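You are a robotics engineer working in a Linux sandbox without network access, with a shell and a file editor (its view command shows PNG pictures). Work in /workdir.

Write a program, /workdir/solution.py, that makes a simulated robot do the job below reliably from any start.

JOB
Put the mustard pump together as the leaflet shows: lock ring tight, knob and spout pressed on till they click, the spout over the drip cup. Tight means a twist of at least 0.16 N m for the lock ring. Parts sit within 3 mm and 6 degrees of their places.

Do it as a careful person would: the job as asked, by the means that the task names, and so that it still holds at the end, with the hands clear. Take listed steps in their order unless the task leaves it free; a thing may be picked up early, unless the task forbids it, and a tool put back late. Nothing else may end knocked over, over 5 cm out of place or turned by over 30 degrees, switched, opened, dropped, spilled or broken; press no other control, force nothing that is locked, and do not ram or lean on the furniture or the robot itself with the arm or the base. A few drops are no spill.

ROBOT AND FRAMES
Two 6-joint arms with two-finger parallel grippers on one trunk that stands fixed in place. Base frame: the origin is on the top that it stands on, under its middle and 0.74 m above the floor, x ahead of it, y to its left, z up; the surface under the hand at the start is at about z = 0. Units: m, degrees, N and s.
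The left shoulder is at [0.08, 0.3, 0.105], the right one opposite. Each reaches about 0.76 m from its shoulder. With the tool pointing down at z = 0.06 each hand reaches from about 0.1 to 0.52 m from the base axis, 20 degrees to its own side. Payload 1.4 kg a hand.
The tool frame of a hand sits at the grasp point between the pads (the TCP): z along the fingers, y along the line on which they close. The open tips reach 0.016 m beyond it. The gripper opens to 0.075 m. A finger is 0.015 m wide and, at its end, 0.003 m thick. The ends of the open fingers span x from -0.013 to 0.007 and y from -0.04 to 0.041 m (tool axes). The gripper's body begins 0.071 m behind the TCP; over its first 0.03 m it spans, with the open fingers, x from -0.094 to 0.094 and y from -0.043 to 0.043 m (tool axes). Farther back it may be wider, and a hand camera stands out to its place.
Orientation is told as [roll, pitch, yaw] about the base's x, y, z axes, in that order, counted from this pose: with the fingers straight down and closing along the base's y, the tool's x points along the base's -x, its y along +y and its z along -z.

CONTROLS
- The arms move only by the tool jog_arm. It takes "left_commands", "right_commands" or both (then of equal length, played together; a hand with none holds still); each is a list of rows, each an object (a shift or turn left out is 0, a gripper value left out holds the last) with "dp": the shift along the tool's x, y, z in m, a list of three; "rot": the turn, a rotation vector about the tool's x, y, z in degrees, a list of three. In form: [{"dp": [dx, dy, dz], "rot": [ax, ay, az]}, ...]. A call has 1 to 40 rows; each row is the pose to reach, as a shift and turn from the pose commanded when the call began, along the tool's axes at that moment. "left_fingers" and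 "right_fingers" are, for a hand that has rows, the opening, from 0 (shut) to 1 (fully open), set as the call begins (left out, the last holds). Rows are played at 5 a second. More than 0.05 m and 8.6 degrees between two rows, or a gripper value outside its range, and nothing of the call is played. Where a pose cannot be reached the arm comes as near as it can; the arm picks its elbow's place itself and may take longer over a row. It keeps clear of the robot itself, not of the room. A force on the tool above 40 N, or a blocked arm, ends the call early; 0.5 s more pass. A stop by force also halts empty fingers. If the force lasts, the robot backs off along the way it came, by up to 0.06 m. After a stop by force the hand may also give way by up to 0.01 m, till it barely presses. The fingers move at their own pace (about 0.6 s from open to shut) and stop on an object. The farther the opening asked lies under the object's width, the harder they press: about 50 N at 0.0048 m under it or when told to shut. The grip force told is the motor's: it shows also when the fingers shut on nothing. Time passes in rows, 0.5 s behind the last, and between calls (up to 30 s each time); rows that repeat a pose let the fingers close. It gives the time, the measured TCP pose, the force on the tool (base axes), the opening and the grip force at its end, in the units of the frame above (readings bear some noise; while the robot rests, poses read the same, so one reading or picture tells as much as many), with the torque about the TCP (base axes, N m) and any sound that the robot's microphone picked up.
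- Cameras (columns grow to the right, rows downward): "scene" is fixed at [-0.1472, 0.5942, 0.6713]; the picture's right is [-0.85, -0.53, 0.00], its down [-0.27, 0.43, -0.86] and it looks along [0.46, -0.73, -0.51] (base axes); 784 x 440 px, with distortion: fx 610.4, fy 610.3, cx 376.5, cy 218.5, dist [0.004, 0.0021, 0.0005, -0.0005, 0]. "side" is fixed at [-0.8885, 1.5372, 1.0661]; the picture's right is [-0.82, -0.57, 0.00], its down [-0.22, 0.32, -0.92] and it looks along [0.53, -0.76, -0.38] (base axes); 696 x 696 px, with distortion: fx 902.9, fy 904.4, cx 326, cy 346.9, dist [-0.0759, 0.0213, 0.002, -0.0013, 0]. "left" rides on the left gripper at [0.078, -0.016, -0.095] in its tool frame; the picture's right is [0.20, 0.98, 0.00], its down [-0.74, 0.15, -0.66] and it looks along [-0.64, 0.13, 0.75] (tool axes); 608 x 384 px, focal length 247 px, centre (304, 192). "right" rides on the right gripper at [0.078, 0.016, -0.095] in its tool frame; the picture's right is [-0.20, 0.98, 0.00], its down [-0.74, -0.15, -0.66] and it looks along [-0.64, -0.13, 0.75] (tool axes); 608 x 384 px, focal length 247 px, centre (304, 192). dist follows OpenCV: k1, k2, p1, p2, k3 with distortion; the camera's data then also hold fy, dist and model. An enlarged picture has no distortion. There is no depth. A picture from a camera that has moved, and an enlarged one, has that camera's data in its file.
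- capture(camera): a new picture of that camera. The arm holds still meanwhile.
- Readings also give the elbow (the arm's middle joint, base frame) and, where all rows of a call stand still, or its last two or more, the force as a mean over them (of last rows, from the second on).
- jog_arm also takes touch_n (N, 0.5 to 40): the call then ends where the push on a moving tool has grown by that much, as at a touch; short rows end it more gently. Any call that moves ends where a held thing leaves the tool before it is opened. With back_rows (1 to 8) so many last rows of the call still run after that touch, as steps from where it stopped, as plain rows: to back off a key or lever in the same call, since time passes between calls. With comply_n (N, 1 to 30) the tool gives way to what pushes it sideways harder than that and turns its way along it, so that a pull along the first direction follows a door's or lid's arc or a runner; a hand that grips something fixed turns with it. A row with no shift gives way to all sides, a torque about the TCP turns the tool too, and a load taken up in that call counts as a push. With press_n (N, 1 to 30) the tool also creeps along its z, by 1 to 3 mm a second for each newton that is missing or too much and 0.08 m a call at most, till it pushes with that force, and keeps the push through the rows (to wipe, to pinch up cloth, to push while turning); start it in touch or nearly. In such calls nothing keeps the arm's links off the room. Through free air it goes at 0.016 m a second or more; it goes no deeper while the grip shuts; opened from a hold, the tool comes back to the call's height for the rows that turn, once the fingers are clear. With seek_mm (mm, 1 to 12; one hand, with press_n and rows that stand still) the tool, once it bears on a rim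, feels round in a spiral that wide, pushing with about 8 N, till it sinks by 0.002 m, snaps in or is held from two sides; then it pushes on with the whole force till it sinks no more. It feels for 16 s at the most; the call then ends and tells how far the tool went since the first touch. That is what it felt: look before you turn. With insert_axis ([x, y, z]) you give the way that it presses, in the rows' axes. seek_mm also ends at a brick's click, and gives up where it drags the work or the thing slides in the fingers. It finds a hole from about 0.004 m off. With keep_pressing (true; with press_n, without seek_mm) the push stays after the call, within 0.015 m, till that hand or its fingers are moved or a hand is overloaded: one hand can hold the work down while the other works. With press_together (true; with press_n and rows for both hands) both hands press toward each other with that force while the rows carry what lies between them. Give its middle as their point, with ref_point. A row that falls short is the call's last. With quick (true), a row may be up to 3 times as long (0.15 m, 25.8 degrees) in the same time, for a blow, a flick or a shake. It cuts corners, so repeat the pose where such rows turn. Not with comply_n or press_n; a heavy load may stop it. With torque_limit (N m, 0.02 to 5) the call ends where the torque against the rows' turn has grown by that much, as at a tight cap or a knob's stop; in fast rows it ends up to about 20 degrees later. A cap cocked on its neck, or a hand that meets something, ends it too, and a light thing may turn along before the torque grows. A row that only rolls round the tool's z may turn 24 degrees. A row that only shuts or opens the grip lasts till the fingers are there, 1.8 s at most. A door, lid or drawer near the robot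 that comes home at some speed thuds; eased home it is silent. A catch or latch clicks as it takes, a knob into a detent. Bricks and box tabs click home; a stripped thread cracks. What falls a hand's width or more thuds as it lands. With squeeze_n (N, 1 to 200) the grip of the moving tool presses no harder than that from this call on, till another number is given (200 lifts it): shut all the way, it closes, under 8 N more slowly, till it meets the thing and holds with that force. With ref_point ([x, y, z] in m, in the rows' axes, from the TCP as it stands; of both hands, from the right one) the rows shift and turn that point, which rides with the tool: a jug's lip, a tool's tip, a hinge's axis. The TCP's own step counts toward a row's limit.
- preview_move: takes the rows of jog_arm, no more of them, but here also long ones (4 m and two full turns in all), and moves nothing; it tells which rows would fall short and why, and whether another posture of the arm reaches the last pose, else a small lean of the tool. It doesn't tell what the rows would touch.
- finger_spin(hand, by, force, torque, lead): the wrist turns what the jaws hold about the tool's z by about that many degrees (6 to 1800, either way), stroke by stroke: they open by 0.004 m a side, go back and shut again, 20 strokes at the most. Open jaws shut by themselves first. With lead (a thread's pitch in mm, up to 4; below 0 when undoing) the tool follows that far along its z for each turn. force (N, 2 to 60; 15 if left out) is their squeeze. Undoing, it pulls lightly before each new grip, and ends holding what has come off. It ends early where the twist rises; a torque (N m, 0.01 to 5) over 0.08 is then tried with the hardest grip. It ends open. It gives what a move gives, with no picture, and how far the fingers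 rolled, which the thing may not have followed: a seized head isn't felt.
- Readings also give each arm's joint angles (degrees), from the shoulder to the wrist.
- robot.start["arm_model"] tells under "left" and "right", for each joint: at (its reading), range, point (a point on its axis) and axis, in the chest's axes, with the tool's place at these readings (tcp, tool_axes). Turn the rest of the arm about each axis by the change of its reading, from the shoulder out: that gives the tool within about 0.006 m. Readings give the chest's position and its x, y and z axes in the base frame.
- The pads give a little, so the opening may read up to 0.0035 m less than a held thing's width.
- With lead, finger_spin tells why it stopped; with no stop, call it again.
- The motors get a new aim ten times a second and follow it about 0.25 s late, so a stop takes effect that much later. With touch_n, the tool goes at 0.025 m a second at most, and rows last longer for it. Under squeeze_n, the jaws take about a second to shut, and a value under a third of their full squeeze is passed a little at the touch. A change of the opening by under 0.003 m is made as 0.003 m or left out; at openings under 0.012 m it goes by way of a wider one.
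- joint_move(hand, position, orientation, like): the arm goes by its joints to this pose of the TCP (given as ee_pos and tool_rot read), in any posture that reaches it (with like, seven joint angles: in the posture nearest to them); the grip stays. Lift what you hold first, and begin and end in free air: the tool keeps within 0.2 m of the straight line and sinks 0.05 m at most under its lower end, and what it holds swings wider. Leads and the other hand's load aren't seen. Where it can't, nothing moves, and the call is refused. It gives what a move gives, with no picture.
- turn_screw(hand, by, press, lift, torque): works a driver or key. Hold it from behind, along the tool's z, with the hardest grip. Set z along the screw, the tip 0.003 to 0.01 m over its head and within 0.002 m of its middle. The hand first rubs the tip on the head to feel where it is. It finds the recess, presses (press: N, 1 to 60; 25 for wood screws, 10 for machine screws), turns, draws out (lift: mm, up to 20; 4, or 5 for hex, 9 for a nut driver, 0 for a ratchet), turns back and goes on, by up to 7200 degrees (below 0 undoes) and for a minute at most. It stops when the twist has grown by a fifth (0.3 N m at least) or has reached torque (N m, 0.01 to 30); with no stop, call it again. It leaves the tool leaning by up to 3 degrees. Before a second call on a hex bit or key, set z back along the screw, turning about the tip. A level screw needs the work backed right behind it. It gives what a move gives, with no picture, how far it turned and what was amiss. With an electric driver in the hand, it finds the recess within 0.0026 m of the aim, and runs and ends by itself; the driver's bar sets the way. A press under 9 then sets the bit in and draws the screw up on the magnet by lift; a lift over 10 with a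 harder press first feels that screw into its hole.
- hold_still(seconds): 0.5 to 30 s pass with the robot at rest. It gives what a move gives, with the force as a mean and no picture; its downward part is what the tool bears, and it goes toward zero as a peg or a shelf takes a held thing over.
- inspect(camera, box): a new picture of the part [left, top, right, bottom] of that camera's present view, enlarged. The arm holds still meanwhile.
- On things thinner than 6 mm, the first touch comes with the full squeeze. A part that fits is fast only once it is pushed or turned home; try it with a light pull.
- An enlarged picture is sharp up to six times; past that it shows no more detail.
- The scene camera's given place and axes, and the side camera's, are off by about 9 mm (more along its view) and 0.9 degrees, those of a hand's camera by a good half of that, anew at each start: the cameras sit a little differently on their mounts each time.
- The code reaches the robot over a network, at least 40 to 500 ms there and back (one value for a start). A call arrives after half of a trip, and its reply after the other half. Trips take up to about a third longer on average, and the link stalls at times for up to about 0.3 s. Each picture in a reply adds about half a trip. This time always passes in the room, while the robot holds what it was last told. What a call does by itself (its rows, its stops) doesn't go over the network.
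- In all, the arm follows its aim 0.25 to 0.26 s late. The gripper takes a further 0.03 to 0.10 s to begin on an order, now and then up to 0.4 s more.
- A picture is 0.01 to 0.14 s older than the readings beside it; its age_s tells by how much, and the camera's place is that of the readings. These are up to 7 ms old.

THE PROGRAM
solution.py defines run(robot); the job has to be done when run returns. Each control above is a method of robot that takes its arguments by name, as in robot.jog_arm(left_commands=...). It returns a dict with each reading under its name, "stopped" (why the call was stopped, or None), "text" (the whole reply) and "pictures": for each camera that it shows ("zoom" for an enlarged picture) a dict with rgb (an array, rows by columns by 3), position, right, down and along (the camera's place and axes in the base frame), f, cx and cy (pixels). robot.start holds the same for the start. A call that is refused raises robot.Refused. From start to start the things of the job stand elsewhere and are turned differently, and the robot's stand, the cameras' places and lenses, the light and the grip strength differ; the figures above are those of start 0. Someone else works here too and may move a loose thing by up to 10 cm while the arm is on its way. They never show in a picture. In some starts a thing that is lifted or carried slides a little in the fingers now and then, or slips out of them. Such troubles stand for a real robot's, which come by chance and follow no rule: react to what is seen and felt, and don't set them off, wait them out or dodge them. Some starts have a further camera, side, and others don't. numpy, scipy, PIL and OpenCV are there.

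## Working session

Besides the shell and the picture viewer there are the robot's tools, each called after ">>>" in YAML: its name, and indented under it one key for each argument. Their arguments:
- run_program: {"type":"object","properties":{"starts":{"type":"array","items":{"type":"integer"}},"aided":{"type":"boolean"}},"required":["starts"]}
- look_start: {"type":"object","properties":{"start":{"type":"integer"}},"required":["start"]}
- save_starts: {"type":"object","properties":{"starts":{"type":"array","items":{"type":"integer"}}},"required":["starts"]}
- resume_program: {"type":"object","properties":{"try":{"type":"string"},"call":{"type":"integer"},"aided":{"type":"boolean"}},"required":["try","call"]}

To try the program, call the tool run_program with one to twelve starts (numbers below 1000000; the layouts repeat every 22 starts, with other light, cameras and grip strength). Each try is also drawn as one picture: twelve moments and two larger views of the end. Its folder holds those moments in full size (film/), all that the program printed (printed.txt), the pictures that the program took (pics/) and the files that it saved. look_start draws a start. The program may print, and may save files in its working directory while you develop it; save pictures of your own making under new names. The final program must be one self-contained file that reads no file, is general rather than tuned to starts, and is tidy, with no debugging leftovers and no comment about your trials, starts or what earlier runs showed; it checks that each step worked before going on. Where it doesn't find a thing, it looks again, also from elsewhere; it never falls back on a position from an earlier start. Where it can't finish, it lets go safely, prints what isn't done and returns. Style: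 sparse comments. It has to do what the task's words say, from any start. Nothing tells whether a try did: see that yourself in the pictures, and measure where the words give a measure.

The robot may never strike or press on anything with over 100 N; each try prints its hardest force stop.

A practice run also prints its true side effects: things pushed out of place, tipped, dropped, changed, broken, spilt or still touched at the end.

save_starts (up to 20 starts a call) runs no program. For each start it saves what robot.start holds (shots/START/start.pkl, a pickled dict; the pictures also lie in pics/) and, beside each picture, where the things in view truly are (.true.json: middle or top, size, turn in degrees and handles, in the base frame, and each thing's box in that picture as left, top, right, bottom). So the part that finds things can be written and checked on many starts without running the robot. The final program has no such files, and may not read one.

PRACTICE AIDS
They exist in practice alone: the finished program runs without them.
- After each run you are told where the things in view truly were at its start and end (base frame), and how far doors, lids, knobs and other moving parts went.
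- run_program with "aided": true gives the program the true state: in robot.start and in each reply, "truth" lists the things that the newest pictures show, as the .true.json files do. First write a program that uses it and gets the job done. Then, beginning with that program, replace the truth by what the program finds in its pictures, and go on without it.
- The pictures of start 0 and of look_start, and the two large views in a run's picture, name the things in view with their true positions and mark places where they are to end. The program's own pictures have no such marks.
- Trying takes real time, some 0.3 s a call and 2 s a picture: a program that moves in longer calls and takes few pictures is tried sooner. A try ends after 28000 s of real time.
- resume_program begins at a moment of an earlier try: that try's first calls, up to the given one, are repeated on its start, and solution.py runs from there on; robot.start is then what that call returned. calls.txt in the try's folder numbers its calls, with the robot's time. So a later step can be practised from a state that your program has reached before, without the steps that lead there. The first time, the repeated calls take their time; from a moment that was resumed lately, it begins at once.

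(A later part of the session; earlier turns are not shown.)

```bash
cd /workdir; cat src/a_geom.py src/b_parts.py
```

```text
"""Puts the mustard pump together: cup, lid, barrel, ball, spring, plunger, lock ring, knob, spout.

The cameras and the arms' joints are calibrated on the drying board and the well. The parts are
found by colour and fitted by their outlines. Grips and paths are planned against a model of the room.
"""
from functools import cache

import cv2
import numpy as np
from scipy.ndimage import gaussian_filter1d, maximum_filter, maximum_filter1d
from scipy.sparse.csgraph import shortest_path
from scipy.spatial import ConvexHull
from scipy.spatial.distance import cdist
from scipy.spatial.transform import Rotation

MM = 1e-3
DEG = np.pi / 180
EX, EY, EZ = np.eye(3)


class Failed(Exception):
    """A step did not work."""


class NoWay(Failed):
    """An arm has no free way; nothing has moved."""


# ---------------------------------------------------------------- poses

def unit(v):
    return v / (np.linalg.norm(v, axis=-1, keepdims=True) + 1e-12)


def length(v):
    return np.linalg.norm(v, axis=-1)


def pose(R=np.eye(3), p=(0, 0, 0)):
    R, p = np.asarray(R), np.asarray(p)
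    T = np.zeros(np.broadcast_shapes(R.shape[:-2], p.shape[:-1]) + (4, 4))
    T[..., :3, :3], T[..., :3, 3], T[..., 3, 3] = R, p, 1
    return T


def shift(p):
    return pose(p=p)


def turn(axis, angle):
    K = np.cross(np.eye(3), np.asarray(axis, float))
    a = np.asarray(angle, float)[..., None, None]
    return pose(np.eye(3) + np.sin(a) * K + (1 - np.cos(a)) * K @ K)


def inv(T):
    R = np.swapaxes(T[..., :3, :3], -1, -2)
    return pose(R, -(R @ T[..., :3, 3:])[..., 0])


def apply(T, X):
    return X @ np.swapaxes(T[..., :3, :3], -1, -2) + T[..., None, :3, 3]


def twist(v):
    v = np.array(v, float)
    return pose(Rotation.from_rotvec(v[..., 3:].reshape(-1, 3)).as_matrix().reshape(v.shape[:-1] + (3, 3)), v[..., :3])


def untwist(T):
    rotation = Rotation.from_matrix(T[..., :3, :3].reshape(-1, 3, 3)).as_rotvec()
    return np.concatenate([T[..., :3, 3], rotation.reshape(T.shape[:-2] + (3,))], -1)


def raised(T, height):
    return shift(np.multiply.outer(height, EZ)) @ T


def drawn_back(T, distance):
    return T @ shift(-np.multiply.outer(distance, EZ))


def about(point, T):
    return shift(point) @ T @ shift(-np.asarray(point))


def swing(a, b):
    """The least rotation that takes direction a to direction b."""
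    axis = np.cross(a, b)
    return turn(unit(axis) if length(axis) > 1e-9 else EX, np.arctan2(length(axis), a @ b))


def lean(T):
    return np.arccos(np.clip(T[..., 2, 2], -1, 1))


def heading(T):
    return np.arctan2(T[..., 1, 0] - T[..., 0, 1], T[..., 0, 0] + T[..., 1, 1])


def wrap(a):
    return (a + np.pi) % (2 * np.pi) - np.pi


def spread(mm, deg, frame=np.eye(4), pivot=(0, 0, 0)):
    """Covariance of a pose in its own axes, from deviations along the axes in which it is `frame`.

    The turns are about pivot, a point in its own axes."""
    s = np.r_[np.ones(3) * mm * MM, np.ones(3) * deg * DEG]
    A = np.kron(np.eye(2), frame[:3, :3].T)
    A[:3, 3:] = np.cross(np.eye(3), np.array(pivot, float)) @ A[3:, 3:]
    return A @ np.diag(s ** 2) @ A.T


# ---------------------------------------------------------------- shapes

class Shape:
    """A rigid thing made of tubes and convex blocks, with its edges. Sizes are given in mm."""

    def __init__(self, opaque=True):
        self.tubes, self.blocks, self.rims, self.corners, self.opaque = [], [], [], [], opaque

    def rim(self, stuff, centre, tangent, radius, middle, half_arc, crease):
        """Samples of a rounded edge whose normals lie within half_arc of middle."""
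        one = np.ones((len(centre), 1))
        self.rims.append(np.hstack([centre, tangent * one, middle * one,
                                    one * [radius, np.cos(half_arc), crease, STUFFS.index(stuff)]]))

    def tube(self, stuff, r, z0, z1, bore=0, at=(0, 0, 0), axis=EZ, bevel=(0.1, 0.1), creases="", ends="bt", sides=True):
        T = shift(np.array(at) * MM) @ swing(EZ, unit(np.array(axis, float)))
        r, z0, z1, bore, low, high = np.array([r, z0, z1, bore, *bevel]) * MM
        self.tubes.append((inv(T), r, z0, z1, bore, max(low, high), stuff))
        self.corners.append(apply(T, np.array([[x, y, z] for x in (-r, r) for y in (-r, r) for z in (z0, z1)])))
        R = T[:3, :3]
        a = np.linspace(0, 2 * np.pi, int(np.clip(r / MM * 3, 24, 64)), endpoint=False)
        out, along = np.c_[np.cos(a), np.sin(a), 0 * a], np.c_[-np.sin(a), np.cos(a), 0 * a]
        for end, z, up, b in (("b", z0, -1, low), ("t", z1, 1, high)):
            if end in ends:
                self.rim(stuff, apply(T, out * (r - b) + EZ * (z - up * b)), along @ R.T, b,
                         unit(out + up * EZ) @ R.T, np.pi / 4, end in creases)
                if bore:
                    b = 0.1 * MM
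                    self.rim(stuff, apply(T, out * (bore + b) + EZ * (z - up * b)), along @ R.T, b,
                             unit(up * EZ - out) @ R.T, np.pi / 4, end.upper() in creases)
        n = int((z1 - z0 - low - high) / (2 * MM) + 0.5)
        if n > 0 and sides:
            z = np.linspace(z0 + low, z1 - high, 2 * n + 1)[1::2]
            self.rim(stuff, apply(T, np.outer(z, EZ)), R[:, 2], r, R[:, 0], np.pi, False)
        return self

    def ball(self, stuff, r, at):
        k = np.arange(50) + 0.5
        tangents = unit(np.c_[np.cos(2.4 * k), np.sin(2.4 * k), np.tan(np.arcsin(k / 50))])
        self.rim(stuff, np.tile(np.array(at) * MM, (50, 1)), tangents, r * MM, EZ, np.pi, False)
        return self.tube(stuff, r, -r, r, at=at, bevel=(r, r), ends="")

    def wire(self, stuff, points, r=0.01, outward=EZ, half_arc=np.pi):
        points = np.array(points, float) * MM
        self.rim(stuff, (points[1:] + points[:-1]) / 2, unit(np.diff(points, axis=0)), r * MM, outward, half_arc, False)
        self.corners.append(points)
        return self

    def block(self, stuff, points):
        points = np.array(points, float) * MM
        planes = np.unique(ConvexHull(points).equations.round(7), axis=0)
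        self.blocks.append((planes, 0.0, stuff))
        self.corners.append(points)
        return self

    def box(self, stuff, lo, hi, bevel=0.4, upright=None, creases=False, step=3, edges=True, solid=True):
        """upright is the radius of the four standing edges, where it differs from bevel."""
        lo, hi, b = np.array(lo) * MM, np.array(hi) * MM, bevel * MM
        u = b if upright is None else upright * MM
        if solid:
            self.blocks.append((np.vstack([np.c_[np.eye(3), -hi], np.c_[-np.eye(3), lo]]), max(b, u), stuff))
            self.corners.append(np.array([lo, hi]))
        for k in range(3 if edges else 0):
            rho, gap = (u, b) if k == 2 else (b, u)
            n = max(int((hi[k] - lo[k] - 2 * gap) / (step * MM)), 1)
            for si in (-1, 1):
                for sj in (-1, 1):
                    side = np.insert([si, sj], k, 0)
                    c = np.tile((lo + hi) / 2 + side * ((hi - lo) / 2 - rho), (n, 1))
                    c[:, k] = np.linspace(lo[k] + gap, hi[k] - gap, 2 * n + 1)[1::2]
                    self.rim(stuff, c, np.eye(3)[k], rho, unit(side), np.pi / 4, creases)
        return self

    def done(self):
        corners = np.vstack(self.corners)
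        self.lo, self.hi = corners.min(0), corners.max(0)
        self.centre, self.radius = (self.lo + self.hi) / 2, length(self.hi - self.lo) / 2
        self.edges = np.vstack(self.rims) if self.rims else np.zeros((0, 13))
        return self

    def distances(self, X):
        for T, r, z0, z1, bore, bevel, stuff in self.tubes:
            Y = X @ T[:3, :3].T + T[:3, 3]
            rho = np.hypot(Y[..., 0], Y[..., 1])
            a = np.maximum(rho - r, bore - rho) if bore else rho - r
            b = np.maximum(z0 - Y[..., 2], Y[..., 2] - z1)
            yield stuff, np.hypot(np.maximum(a, 0), np.maximum(b, 0)) + np.minimum(np.maximum(a, b), 0)
        for planes, bevel, stuff in self.blocks:
            d = X @ planes[:, :3].T + planes[:, 3]
            yield stuff, (length(np.maximum(d, 0)) + np.minimum(d.max(-1), 0) if bevel else d.max(-1))

    def distance(self, X):
        return np.min([d for stuff, d in self.distances(X)], axis=0)

    def hides(self, X, eye, grow=0.0):
        """Whether the shape lies between each point of X and the eye."""
        hidden = np.zeros(len(X), bool)
        ray = eye - X
        t = np.clip(((self.centre - X) * ray).sum(1) / (ray * ray).sum(1), 0, 1)
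        near = length(X + t[:, None] * ray - self.centre) < self.radius + grow
        if not (near.any() and self.opaque):
            return hidden
        X, ray = X[near], ray[near]
        hit = np.zeros(len(X), bool)
        for planes, bevel, stuff in self.blocks:
            d = planes[:, :3] @ X.T + planes[:, 3:] + 0.3 * bevel + 0.2 * MM - grow
            rate = planes[:, :3] @ ray.T + 1e-12
            t = -d / rate
            hit |= np.where(rate < 0, t, 0).max(0).clip(0) < np.where(rate > 0, t, 1).min(0).clip(None, 1)
        for T, r, z0, z1, bore, bevel, stuff in self.tubes:
            Y, v, m = apply(T, X), ray @ T[:3, :3].T + 1e-12, 0.3 * bevel + 0.2 * MM - grow
            ta, tb = (z0 + m - Y[:, 2]) / v[:, 2], (z1 - m - Y[:, 2]) / v[:, 2]
            vv = v[:, 0] ** 2 + v[:, 1] ** 2
            mid = -(Y[:, 0] * v[:, 0] + Y[:, 1] * v[:, 1]) / vv
            miss = Y[:, 0] ** 2 + Y[:, 1] ** 2 - mid ** 2 * vv
            half = np.sqrt(np.maximum((r - m) ** 2 - miss, 0) / vv)
            t0 = np.maximum(np.minimum(ta, tb), mid - half).clip(0)
            t1 = np.minimum(np.maximum(ta, tb), mid + half).clip(None, 1)
            inner = np.sqrt(np.maximum((bore + m) ** 2 - miss, 0) / vv) if bore else 0
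            hit |= (t0 < t1) & ((t0 < mid - inner) | (t1 > mid + inner))
        hidden[near] = hit
        return hidden

    def outline(self, eye, most=400):
        """Points of the visible outline and creases, with their outward directions and their stuff."""
        E = self.edges
        c, t, m, rho, arc = E[:, :3], E[:, 3:6], E[:, 6:9], E[:, 9:10], E[:, 10]
        v = eye - c
        v -= t * (v * t).sum(1, keepdims=True)
        s = np.minimum(rho / (length(v)[:, None] + 1e-9), 0.9)
        v = unit(v)
        side = np.cross(t, v)
        found = []
        for sign in (1, -1):
            n = sign * side * np.sqrt(1 - s * s) + v * s
            found.append(np.c_[c + rho * n, n, E[:, 12]][(n * m).sum(1) >= arc - 1e-9])
        crease = (E[:, 11] > 0) & ((m * v).sum(1) > 0.78)
        found.append(np.c_[c + rho * m, side, -np.ones(len(c))][crease])
        P = np.vstack(found)
        if len(P) > most:
            P = P[np.linspace(0, len(P) - 1, most).astype(int)]
        P = P[~self.hides(P[:, :3] + 0.3 * MM * P[:, 3:6] * (P[:, 6:] >= 0), eye)]
        return P[:, :3], P[:, 3:6], P[:, 6].astype(int)


class Cloud:
    """A thing made of balls: rows of centre and radius."""

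    def __init__(self, balls):
        self.c, self.r = balls[:, :3], balls[:, 3]
        self.lo, self.hi = (self.c - self.r[:, None]).min(0), (self.c + self.r[:, None]).max(0)

    def distance(self, X):
        return (cdist(X, self.c) - self.r).min(1)

    def hides(self, X, eye, grow=0.0):
        ray, c = X - eye, self.c - eye
        far = (ray * ray).sum(1)[:, None]
        along = ray @ c.T
        t = np.clip(along / far, 0, 1)
        return (t * t * far - 2 * t * along + (c * c).sum(1) < (self.r + grow) ** 2).any(1)


def moved(T, balls):
    X = apply(T, balls[:, :3])
    return np.concatenate([X, np.broadcast_to(balls[:, 3:], X.shape[:-1] + (1,))], -1)


def clearance(things, balls, limit=0.04):
    """For each set of balls, the least gap to the things, which are (shape, pose) pairs."""
    gap = np.full(len(balls), limit)
    middle = balls[:, ::4, :3].mean(1)
    extent = (length(balls[..., :3] - middle[:, None]) + balls[..., 3]).max(1) + limit
    beyond = lambda shape, Y: np.maximum(shape.lo - Y, Y - shape.hi).max(-1)
    for shape, T in things:
        sets = np.flatnonzero((beyond(shape, (middle - T[:3, 3]) @ T[:3, :3]) < extent) & (gap > -0.015))
        Y, r = (balls[sets, :, :3] - T[:3, 3]) @ T[:3, :3], balls[sets, :, 3]
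        near = beyond(shape, Y) - r < gap[sets, None]
        if near.any():
            np.minimum.at(gap, sets[near.nonzero()[0]], shape.distance(Y[near]) - r[near])
    return gap


# ---------------------------------------------------------------- the things

STUFFS = ["white", "black", "red", "yellow", "blue", "steel", "other"]
NECK, SOCKET = np.array([18, 0, 0]), np.array([-42, 0, 0])
PITCH = 7.63 * MM
BALL_STAND, SPRING_HOLDER, SPOUT_HOLDER = (-85, -115, 0), (15, 125, 0), (45, -170, 0)


def make_board():
    s = Shape().box("blue", (-150, -300, 0), (150, 300, 12), bevel=5.4, upright=5, step=8)
    for at, r, bore, top in (((-85, 125, 0), 19.8, 15.4, 37), (SPRING_HOLDER, 15.5, 11.3, 34), (BALL_STAND, 8, 0, 23.8),
                             (SPOUT_HOLDER, 11, 6.7, 27.7), ((95, -120, 0), 15.7, 11.5, 22)):
        s.tube("blue", r, 12, top, bore, at, creases="tT")
    return s.done()


def make_well():
    s = Shape().box("yellow", (-65, -55, 12), (65, 55, 130), bevel=3.5, upright=9, step=4)
    s.box("black", (-145, -65, 0), (75, 65, 12), bevel=5.6, step=5)
    return s.tube("black", 26.7, 12, 18, 22, (-105, 0, 0), creases="tT").done()


def make_lid():
    s = Shape().box("steel", (-67, -57, 8), (67, 57, 12), bevel=0.3, step=4)
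    s.box("steel", (-59, -49, 0), (59, 49, 8), edges=False)
    s.tube("steel", 22, 12, 34, 17, NECK, creases="t")
    return s.tube("steel", 11.7, 12, 31, 8.8, SOCKET, creases="t").done()


def make_spring():
    a = np.linspace(-1.4, 11.7, 290)
    z = np.interp(a, [-1.4, -0.4, 0, 10.7, 11.7], [1, 2, 4.7, 86.6, 88.7])
    s = Shape(opaque=False).wire("steel", np.c_[9.6 * np.cos(2 * np.pi * a), 9.6 * np.sin(2 * np.pi * a), z], 0.9)
    return s.tube("steel", 10.5, 0, 90, ends="", sides=False).done()


def make_knob():
    s = Shape().tube("red", 11, 0, 13, ends="b").tube("red", 21, 16, 25, creases="t")
    s.tube("red", 16.5, 25, 28, ends="t", sides=False).tube("red", 12, 25, 31, ends="t", sides=False)
    return s.tube("red", 14, 13, 16, ends="", sides=False).done()


def make_spout():
    s = Shape().tube("steel", 6.4, 0, 15, bevel=(1.5, 0.1), ends="b").tube("steel", 11, 15, 20, creases="tb")
    bends = np.array([(0, 0, 20), (0, 0, 56), (-3.5, 0, 66), (-14, 0, 70.3), (-50, 0, 70.3), (-59.5, 0, 66.5),
                      (-63, 0, 57), (-63, 0, 43.5)])
    for a, b in zip(bends, bends[1:]):
        s.tube("steel", 6.4, 0, length(b - a), at=a, axis=b - a, ends="t" * bool(b[2] < 50), creases="t")
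    return s.done()


def slab(lo, hi):
    return Shape().box("other", lo, hi, edges=False).done()


BOARD, WELL = make_board(), make_well()
LEAFLET = Shape().block("other", [(x, y, z) for x, z in ((178, 0), (370, 270), (400, 0)) for y in (-250, 190)]).done()
WALL = slab((385, -1500, 0), (900, 1500, 1500))
TABLE = slab((-500, -1500, -100), (1200, 1500, 0))


class Hold:
    """A round stretch of a part that may be gripped. pads are the points of the finger that may bear on it."""

    def __init__(self, centre, width, price=0.0, axis=EZ, pads=((-2, 6), (-1, 11))):
        self.frame, self.width, self.price = shift(np.array(centre) * MM) @ swing(EZ, axis), width * MM, price
        self.pads = np.insert(pads, 1, 0, axis=1) * MM


class Part:
    """A loose part, modelled as it sits in the pump, with z up from its lower end.

    seat is its place in the well's frame, where base takes it; entry is how far above that the two first meet.
    drops are the heights above the seat at which it may be let go, and push is the force that seats it."""

    def __init__(self, name, shape, base, seat, entry, holds, drops=(0,), push=0, squeeze=200, weight=0.2,
                 round=True):
        self.name, self.shape, self.base, self.seat = name, shape, base, shift(np.array(seat) * MM)
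        self.entry, self.holds, self.drops = entry * MM, holds, np.array(drops) * MM
        self.push, self.squeeze, self.weight, self.round = push, squeeze, weight, round
        edges = shape.edges[np.linspace(0, len(shape.edges) - 1, 70).astype(int)]
        self.balls = np.vstack([edges[:, [0, 1, 2, 9]], np.r_[shape.centre, 0.003]])


CUP = Part("drip cup", Shape().tube("white", 21, 1.2, 31.8, 17.2, creases="tT").done(), "well", (-105, 0, 12), 6,
           [Hold((0, 0, 24), 42), Hold((0, 0, 6), 42, 1)], push=2, squeeze=20)
LID = Part("lid", make_lid(), "well", (0, 0, 122), 8, [Hold(NECK + [0, 0, 27], 44)], push=3, weight=3.0, round=False)
BARREL = Part("barrel", Shape().tube("white", 15, 0, 120, bevel=(1.5, 0.1), ends="b")
              .tube("white", 21, 120, 128, 13.7, creases="t").done(), LID, NECK + [0, 0, 36], 120,
              [Hold((0, 0, 124), 42), Hold((0, 0, 100), 30, 0.5), Hold((0, 0, 45), 30, 1)], drops=(4, 8, 12, 32, 38, 46))
BALL = Part("ball", Shape().ball("black", 7, (0, 0, 7)).done(), BARREL, NECK + [0, 0, 42], 122,
            [Hold((0, 0, 7), 14, pads=[(-1, 12)])], drops=(124, 127), squeeze=20)
SPRING = Part("spring", make_spring(), BARREL, NECK + [0, 0, 52], 112, [Hold((0, 0, 62), 21), Hold((0, 0, 28), 21, 1)],
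              drops=(50, 58, 66, 74, 100), squeeze=20)
PLUNGER = Part("plunger", Shape().tube("black", 11.1, 0, 24, bevel=(1.8, 0.1), creases="t")
               .tube("steel", 6, 24, 80, bevel=(0.1, 1.6), ends="t").done(), BARREL, NECK + [0, 0, 140], 24,
               [Hold((0, 0, 58), 12), Hold((0, 0, 12), 22.2)], drops=(2,))
RING = Part("lock ring", Shape().tube("black", 28, 0, 23, 6.4, creases="tT").done(), PLUNGER, NECK + [0, 0, 144], 76,
            [Hold((0, 0, 15), 56), Hold((0, 0, 5), 56, 1)], push=3)
KNOB = Part("knob", make_knob(), PLUNGER, NECK + [0, 0, 205], 15, [Hold((0, 0, 20.5), 42), Hold((0, 0, 6), 22, 1)], push=3)
SPOUT = Part("spout", make_spout(), LID, SOCKET + [0, 0, 138], 15,
             [Hold((0, 0, 44), 12.8), Hold((-33, 0, 70.3), 12.8, 2, EX)], push=3, round=False)
PARTS = [CUP, LID, BARREL, BALL, SPRING, PLUNGER, RING, KNOB, SPOUT]
```

```bash
cd /workdir; cat src/c_arm.py src/d_hand.py src/e_see.py src/f_belief.py
```

```text
# ---------------------------------------------------------------- the arms

SIDE = {"left": 1, "right": -1}
DOWN = pose(np.diag([-1.0, 1, -1]))
UPPER_ARM, FOREARM, ELBOW_KINK = 0.264, np.hypot(0.245, 0.06), np.arctan2(0.06, 0.245)
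WRIST = np.array([-0.044, 0, -0.1662])
LIMITS = np.array([[-148, -88, 2, -88, 2, -118], [173, 118, 175, 88, 178, 118]]) * DEG


def links(hand, q):
    """The frames at the shoulder, the elbow, the two wrist joints and the tool."""
    s, q = SIDE[hand], np.moveaxis(q, -1, 0)
    shoulder = shift([0.06, 0.3 * s, 0.105]) @ turn(EZ, -s * q[0]) @ shift([0.02, 0, 0]) @ turn(EY, q[1])
    elbow = shoulder @ shift([0, 0, UPPER_ARM]) @ turn(EY, q[2] - np.pi / 2)
    pitch = elbow @ shift([0.245, 0, 0.06]) @ turn(EY, q[3] - np.pi / 2)
    yaw = pitch @ shift([0, 0, -0.074]) @ turn(EX, s * (q[4] - np.pi / 2))
    return shoulder, elbow, pitch, yaw, yaw @ turn(EZ, s * q[5]) @ DOWN @ shift(-WRIST)


def forward(hand, q):
    return links(hand, q)[-1]


def inverse(hand, T):
    """Joint angles for tool poses, and how much reach is left."""
    s = SIDE[hand]
    x, y, z = (T[..., :3, k] for k in range(3))
    W = T[..., :3, :3] @ WRIST + T[..., :3, 3] - [0.06, 0.3 * s, 0.105]
    az = np.arctan2(W[..., 1], W[..., 0])
    c, n = np.cos(az), np.sin(az)
    tilt = np.arctan2(z[..., 0] * c + z[..., 1] * n, -z[..., 2])
    axis = np.stack([c * np.cos(tilt), n * np.cos(tilt), np.sin(tilt)], -1)
    r = np.hypot(W[..., 0], W[..., 1]) - 0.02 - 0.074 * np.sin(tilt)
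    h = W[..., 2] + 0.074 * np.cos(tilt)
    d = np.hypot(r, h)
    q1 = np.arctan2(r, h) - np.arccos(np.clip((UPPER_ARM ** 2 + d * d - FOREARM ** 2) / (2 * UPPER_ARM * d), -1, 1))
    q2 = np.arccos(np.clip((d * d - UPPER_ARM ** 2 - FOREARM ** 2) / (2 * UPPER_ARM * FOREARM), -1, 1)) + ELBOW_KINK
    q4 = np.pi / 2 + s * np.arcsin(np.clip(z[..., 1] * c - z[..., 0] * n, -1, 1))
    q5 = s * np.arctan2(-(y * axis).sum(-1), -(x * axis).sum(-1))
    return np.stack([-s * az, q1, q2, np.pi - tilt - q1 - q2, q4, q5], -1), UPPER_ARM + FOREARM - d


def jacobian(hand, q, point=np.zeros(3)):
    """How a point of the tool and the tool's axes move with each joint, in base axes."""
    T = forward(hand, q + np.vstack([np.zeros(6), np.eye(6) * 1e-5]))
    X = T[:, :3, :3] @ point + T[:, :3, 3]
    w = Rotation.from_matrix(T[1:, :3, :3] @ T[0, :3, :3].T).as_rotvec()
    return np.hstack([X[1:] - X[0], w]).T / 1e-5


def finger_thickness(z):
    return np.interp(z, [-70, -48, -13, 16], [24, 21, 6.4, 2.5])


def finger_back(z):
    return np.interp(z, [-70, -62, -52, -30, 13, 16], [-95, -95, -65, -44, -10, -7])


def make_finger(side):
    s = Shape()
    for lo, hi in ((-13, 16), (-48, -13), (-70, -48)):
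        s.block("other", [(x, side * y, z) for z in (lo, hi) for x in (6.5, finger_back(z))
                          for y in (0, finger_thickness(z))])
    return s.done()


def make_open_fingers():
    """The lines of the open fingers that a hand's camera sees against the room."""
    s = Shape()
    corners = np.array([(4.7, 0, 15.8), (6.2, 1.85, 14), (6.6, 6.4, -13), (7, 20.7, -48), (-7, -0.5, 14.2), (-43.7, 1, -30)])
    for side in (1, -1):
        V = (corners + [0, 37.5, 0]) * [1, side, 1]
        for a, b, outward, n in ((1, 2, side * EY, 14), (2, 3, side * EY, 16), (4, 5, -EX, 20), (0, 1, EZ, 3),
                                 (0, 4, unit(EZ - side * EY), 5)):
            s.wire("black", np.linspace(V[a], V[b], n + 1), outward=outward, half_arc=np.pi / 2)
    return s.done()


def finger_points():
    """Points on one finger: x, y from its pad, z, and the room that each should keep."""
    out = []
    for z in (16, 12, 7, 1, -6, -14, -23, -33, -44, -55, -66):
        for x in np.linspace(6, finger_back(z), int((6 - finger_back(z)) / (6 + (16 - z) * 0.16)) + 2):
            out += [(x, y, z, 0.3 + (16 - z) * 0.05) for y in (0, finger_thickness(z))]
    return np.array(out) * MM


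FINGERS = {side: make_finger(side) for side in (1, -1)}
OPEN_FINGERS, FINGER_POINTS = make_open_fingers(), finger_points()
PALM = slab((-95, -46, -92), (7, 46, -66))
BODY_BALLS = np.array(
    [(x, y, -79, 18) for x in (-84, -58, -32, -6) for y in (-33, -11, 11, 33)]
    + [(-82, 0, -102, 22)] + [(-44, 0, z, 38) for z in (-110, -140, -170)]
    + [(x, 0, -119 + 0.1 * x, 14) for x in (0, 20, 40, 60)] + [(85, 0, -105, 24)], float) * MM
ROUGH_FINGER = np.array([(0, 1, 9, 10), (-7, 3, -6, 15), (-4, 7, -28, 15), (-27, 5, -26, 15), (-8, 10, -52, 20),
                         (-36, 10, -50, 20), (-62, 10, -62, 18)], float) * MM
BASE = Shape().box("other", (-50, -100, 0), (50, 100, 15), edges=False).tube("other", 55, 0, 140, ends="").done()
MAST = Shape().tube("other", 52, 0, 70, ends="").tube("other", 35, 0, 700, axis=(-0.3, 0, 1), ends="").done()
FIXTURES = [(TABLE, np.eye(4)), (MAST, np.eye(4)), (BASE, shift([0.06, 0.3, 0])), (BASE, shift([0.06, -0.3, 0]))]


def finger_balls(gap, fine=True):
    one = (FINGER_POINTS if fine else ROUGH_FINGER) + [0, gap / 2, 0, 0]
    return np.vstack([one, one * [1, -1, 1, 1]])


def hand_balls(hand, gap, fine=True):
    body = BODY_BALLS.copy()
    body[-5:, 1] = -SIDE[hand] * np.linspace(0.004, 0.017, 5)
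    return np.vstack([finger_balls(gap, fine), body])


def arm_balls(hand, q):
    shoulder, elbow, pitch, yaw, tool = links(hand, q)
    return np.concatenate([
        moved(shoulder, np.array([[0, 0, 0.14, 0.05], [0, 0, 0.2, 0.055], [0, 0, 0.26, 0.06]])),
        moved(elbow, np.array([[x, 0, 0.06, r] for x, r in ((0.03, 0.06), (0.09, 0.05), (0.15, 0.045), (0.2, 0.045))])),
        moved(pitch, np.array([[0, 0, 0, 0.052], [0.05, 0, -0.074, 0.045], [0.075, 0, -0.074, 0.045]]))], -2)


# ---------------------------------------------------------------- pictures

BOARD_COLOUR = np.array([-0.45, -0.25, 0.22])


def ramp(x, a, b):
    return np.clip((x - a) / (b - a), 0, 1)


def likeness(F, stuff):
    """How much balanced colours (log brightness, red/green, blue/green) look like a stuff."""
    L, a, b = F[..., 0], F[..., 1], F[..., 2]
    if stuff == "yellow":
        return ramp(b, -0.35, -0.6) * ramp(a, 0.75, 0.55)
    if stuff == "red":
        return ramp(a, 0.3, 0.55) * ramp(b, -0.45, -0.25)
    if stuff == "blue":
        return ramp(b - a, 0.12, 0.3)
    if stuff == "black":
        return ramp(L, -0.45, -0.8) * ramp(np.hypot(a, b), 0.35, 0.2)
    if stuff == "white":
        return ramp(L, -0.8, -0.5) * ramp(np.hypot(a, b), 0.25, 0.15)
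    return np.ones_like(L)


class Picture:
    def __init__(self, data, T=None, blockers=()):
        axes = np.array([data["right"], data["down"], data["along"]], float).T
        self.told = pose(Rotation.from_matrix(axes).as_matrix(), np.array(data["position"], float))
        self.T = self.told if T is None else T
        self.f, self.c = data["f"], np.array([data["cx"], data["cy"]]) - 0.5
        self.size = np.array(data["rgb"].shape[1::-1])
        self.blockers, self.data = list(blockers), data
        self.levels = [data["rgb"].astype(np.float32)]
        for _ in range(3):
            self.levels.append(cv2.pyrDown(self.levels[-1]))
        self.grey = np.array([5.0, 0.08, -0.08], np.float32)

    def project(self, X):
        Y = apply(inv(self.T), X.reshape(-1, 3)).reshape(X.shape)
        z = np.maximum(Y[..., 2], 1e-3)
        return Y[..., :2] / z[..., None] * self.f + self.c, z

    def inside(self, u, border=2):
        return ((u > border) & (u < self.size - 1 - border)).all(-1)

    def sees(self, X, things=()):
        ok = self.inside(self.project(X)[0])
        for shape, T, grow in [(s, self.T @ B, 2 * MM) for s, B in self.blockers] + [(s, T, 0.5 * MM) for s, T in things]:
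            if ok.any():
                B = inv(T)
                ok[ok] = ~shape.hides(apply(B, X[ok]), apply(B, self.T[None, :3, 3])[0], grow)
        return ok

    def rgb_at(self, u, level=0):
        flat = (u.reshape(-1, 2) / 2 ** level).astype(np.float32)
        grid = np.resize(flat, (len(flat) // 1000 + 1, 1000, 2)) if len(flat) else np.zeros((1, 1, 2), np.float32)
        out = cv2.remap(self.levels[level], grid, None, cv2.INTER_LINEAR, borderMode=cv2.BORDER_REPLICATE)
        return out.reshape(-1, 3)[:len(flat)].reshape(u.shape[:-1] + (3,))

    def colour(self, rgb):
        c = np.log(rgb + 10)
        return np.stack([c.mean(-1), c[..., 0] - c[..., 1], c[..., 2] - c[..., 1]], -1) - self.grey

    def scan(self, u, n, stuff, reach):
        """Edge strength along the normals n through u. Gives strengths, their offsets and the step."""
        step = max(1.0, reach / 20)
        level = int(np.clip(np.log2(step) + 0.3, 0, 3))
        half = int(reach / step) + 4
        s = np.arange(-half, half + 1) * step
        line = u[:, None] + n[:, None] * s[:, None]
        side = n[:, None, ::-1] * [1.5 * step, -1.5 * step]
        taps = [gaussian_filter1d(self.rgb_at(line + k * side, level), 0.6, axis=1) for k in (-1, 0, 1)]
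        mean = sum(taps) / 3
        scale = gaussian_filter1d(mean, 2, axis=1) + 15
        weigh = lambda d: np.hypot(length(d / scale), 2 * length(d / scale - (d / scale).mean(-1, keepdims=True)))
        g = weigh(np.gradient(mean, axis=1))
        across = np.maximum(g - 0.7 * weigh((taps[2] - taps[0]) / 3) - 0.008, 0)
        before, after = np.roll(g, 1, 1), np.roll(g, -1, 1)
        strength = across / (across + 0.04) * (g >= before) * (g > after) * self.inside(line)
        strength[:, :3] = strength[:, -3:] = 0
        inner = self.colour(np.roll(mean, 2, 1))
        for k in np.unique(stuff[stuff >= 0]):
            strength[stuff == k] *= 0.1 + 0.9 * likeness(inner[stuff == k], STUFFS[k])
        fine = np.clip(0.5 * (before - after) / (before - 2 * g + after - 1e-9), -0.5, 0.5)
        return strength, s + fine * step, step


def outline_in(pic, shape, T, things, most):
    """A shape's outline in a picture: pixels, normals, stuff, and the normal shift per twist of the shape."""
    B = inv(T) @ pic.T
    X, N, stuff = shape.outline(B[:3, 3], most)
    ok = pic.sees(apply(T, X), things)
    X, N, stuff = X[ok], N[ok], stuff[ok]
    Y = (X - B[:3, 3]) @ B[:3, :3]
    n = unit((N @ B[:3, :3])[:, :2])
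    plane = np.c_[n, -(n * Y[:, :2]).sum(1) / Y[:, 2]] * pic.f / Y[:, 2:] @ B[:3, :3].T
    return Y[:, :2] / Y[:, 2:] * pic.f + pic.c, n, stuff, np.c_[plane, np.cross(X, plane)]


def rarity(n):
    """Weights that let the few edges at a long thing's ends count as much as its sides."""
    w = 1 / (((n @ (n.T @ n)) * n).sum(1) / len(n) + 0.1)
    return w / w.mean()


class Fit:
    def __init__(self, T, info, score, count):
        self.T, self.info, self.score, self.count = T, info, score, count

    def merit(self):
        return self.score * self.count / (self.count + 15)


def search_pose(shape, T, pics, cov, things, rng):
    """The twist within cov under which the outline meets the most edges."""
    rows = []
    for pic in pics:
        u, n, stuff, J = outline_in(pic, shape, T, things, max(500 // len(pics), 120))
        if len(u) > 5:
            reach = np.clip(3 * np.sqrt(np.percentile(((J @ cov) * J).sum(1), 80)), 4, 200)
            strength, s, step = pic.scan(u, n, stuff, reach)
            rows.append((strength * rarity(n)[:, None], J / step))
    if not rows:
        return np.zeros(6)
    width = max(r[0].shape[1] for r in rows) + 2
    E = np.vstack([np.pad(e, ((0, 0), ((width - e.shape[1]) // 2,) * 2)) for e, J in rows]).astype(np.float32)
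    J = np.vstack([J for e, J in rows])
    root = np.linalg.cholesky(cov + 1e-14 * np.eye(6))
    J, base = (J @ root).astype(np.float32), np.arange(len(E))[:, None] * width
    offsets = np.abs(np.arange(width)[:, None] - np.arange(width))
    z = rng.normal(size=(2500, 6)) * 1.1
    for blur in (2.5, 1.8, 1.3, 1.0, 0.8):
        table = (E[:, None, :] * np.exp(-0.5 * (offsets / blur) ** 2).astype(np.float32)).max(2).ravel()
        at = np.clip(J @ z.T.astype(np.float32) + width / 2, 0, width - 1).astype(np.int32)
        score = table[base + at].mean(0) - 0.004 * (z * z).sum(1)
        best = z[np.argsort(-score)[:30]]
        jitter = np.linalg.cholesky(np.linalg.inv(J.T @ J / len(J) / (0.35 * blur) ** 2 + np.eye(6) * 8))
        z = np.vstack([best, np.repeat(best, 30, 0) + rng.normal(size=(900, 6)) @ jitter.T])
    return root @ best[0]


def fit_pose(shape, T0, pics, cov, things=(), start=None, searches=2, slack=0.3 * MM):
    """Fits a shape's outline to the edges in the pictures. T0 and cov are what is known beforehand."""
    T, rng = T0 if start is None else start, np.random.default_rng(0)
    for k in range(searches):
        T = T @ twist(search_pose(shape, T, pics, cov * 0.12 ** k, things, rng))
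    prior = np.linalg.inv(cov + 1e-14 * np.eye(6))
    info, score, count = np.zeros((6, 6)), 0.0, 0
    for wide in (2.5, 1.5, 1.0):
        rows = []
        for pic in pics:
            u, n, stuff, J = outline_in(pic, shape, T, things, 500)
            if len(u) > 5:
                tol = np.hypot(0.6, slack * np.median(length(J[:, :3])))
                strength, s, step = pic.scan(u, n, stuff, 3 * tol * wide)
                k = (strength * np.exp(-0.5 * (s / tol / wide / 1.5) ** 2)).argmax(1)[:, None]
                rows.append((J / tol, np.take_along_axis(s, k, 1)[:, 0] / tol, np.take_along_axis(strength, k, 1)[:, 0],
                             rarity(n)))
        if not rows:
            return Fit(T0, np.zeros((6, 6)), 0.0, 0)
        J, e, strength, rare = (np.concatenate(x) for x in zip(*rows))
        d, off = np.zeros(6), untwist(inv(T0) @ T)
        for _ in range(5):
            w = strength / (1 + ((e - J @ d) / wide) ** 2) ** 2 * min(0.5, 40 * len(rows) / len(e))
            info = (J.T * w) @ J
            d = np.linalg.solve(info + prior, (J.T * w) @ e - prior @ off)
        T = T @ twist(d)
        score, count = np.mean(rare * np.minimum(strength * 1.6, 1) * np.exp(-0.5 * (e - J @ d) ** 2)), len(e)
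    return Fit(T, info, score, count)


# ---------------------------------------------------------------- what is known

JOINT_OFFSETS = np.array([0.7, 0.9, 1.2, 2.2, 2.2, 2.2]) * DEG
JOINT_PLAY = np.array([0.08, 0.12, 0.12, 0.2, 0.25, 0.4]) * DEG


class Belief:
    """A joint Gaussian estimate of frames that hang on one another: hands, cameras and things."""

    def __init__(self):
        self.frames, self.slots, self.q = {}, {}, {}
        self.x, self.P = np.zeros(0), np.zeros((0, 0))

    def __contains__(self, name):
        return name in self.frames

    def renew(self, key, cov, keep=0.0):
        if key not in self.slots:
            self.slots[key] = slice(len(self.x), len(self.x) + 6)
            self.x, self.P = np.pad(self.x, (0, 6)), np.pad(self.P, (0, 6))
        i = self.slots[key]
        self.x[i] *= keep
        self.P[i] *= keep
        self.P[:, i] *= keep
        self.P[i, i] += cov

    def put(self, name, parent, T, cov):
        """Hangs a frame, whose pose in the room is T, on a parent."""
        self.frames[name] = parent, inv(self.pose(parent)) @ T
        self.renew(name, cov)

    def set_joints(self, hand, q):
        if hand not in self.q:
            self.renew(hand, np.diag(JOINT_OFFSETS ** 2))
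        change = np.abs(q - self.q.get(hand, np.inf)).max()
        if change > 0.3 * DEG:
            keep = 0.85 * np.exp(-change / (25 * DEG))
            self.renew((hand, "play"), np.diag(JOINT_PLAY ** 2) * (1 - keep ** 2), keep)
        self.q[hand] = q

    def joint_error(self, hand, x=None):
        x = self.x if x is None else x
        return x[..., self.slots[hand]] + x[..., self.slots[hand, "play"]]

    def pose(self, name, x=None):
        x = self.x if x is None else x
        if name is None:
            return np.eye(4)
        if name in SIDE:
            return forward(name, self.q[name] + self.joint_error(name, x))
        parent, base = self.frames[name]
        return self.pose(parent, x) @ base @ twist(x[..., self.slots[name]])

    def relation(self, a, b):
        """The pose of b in a's frame, and how it changes with the state."""
        X = self.x + np.eye(len(self.x) + 1, len(self.x), -1) * 1e-6
        T = inv(self.pose(a, X)) @ self.pose(b, X)
        return T[0], untwist(inv(T[0]) @ T[1:]).T / 1e-6

    def doubt(self, a, b):
        A = self.relation(a, b)[1]
        return A @ self.P @ A.T + 1e-12 * np.eye(6)

    def absorb(self, camera, name, T, info):
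        """Takes in that a thing was fitted at T in a camera's frame."""
        x0 = self.x.copy()
        for _ in range(3):
            now, A = self.relation(camera, name)
            PA = self.P @ A.T
            S = A @ PA + 1e-12 * np.eye(6)
            self.x = x0 + PA @ np.linalg.solve(S, untwist(inv(now) @ T) + A @ (self.x - x0))
        self.P -= PA @ np.linalg.solve(np.eye(6) + info @ S, info) @ PA.T
        self.P = (self.P + self.P.T) / 2
```

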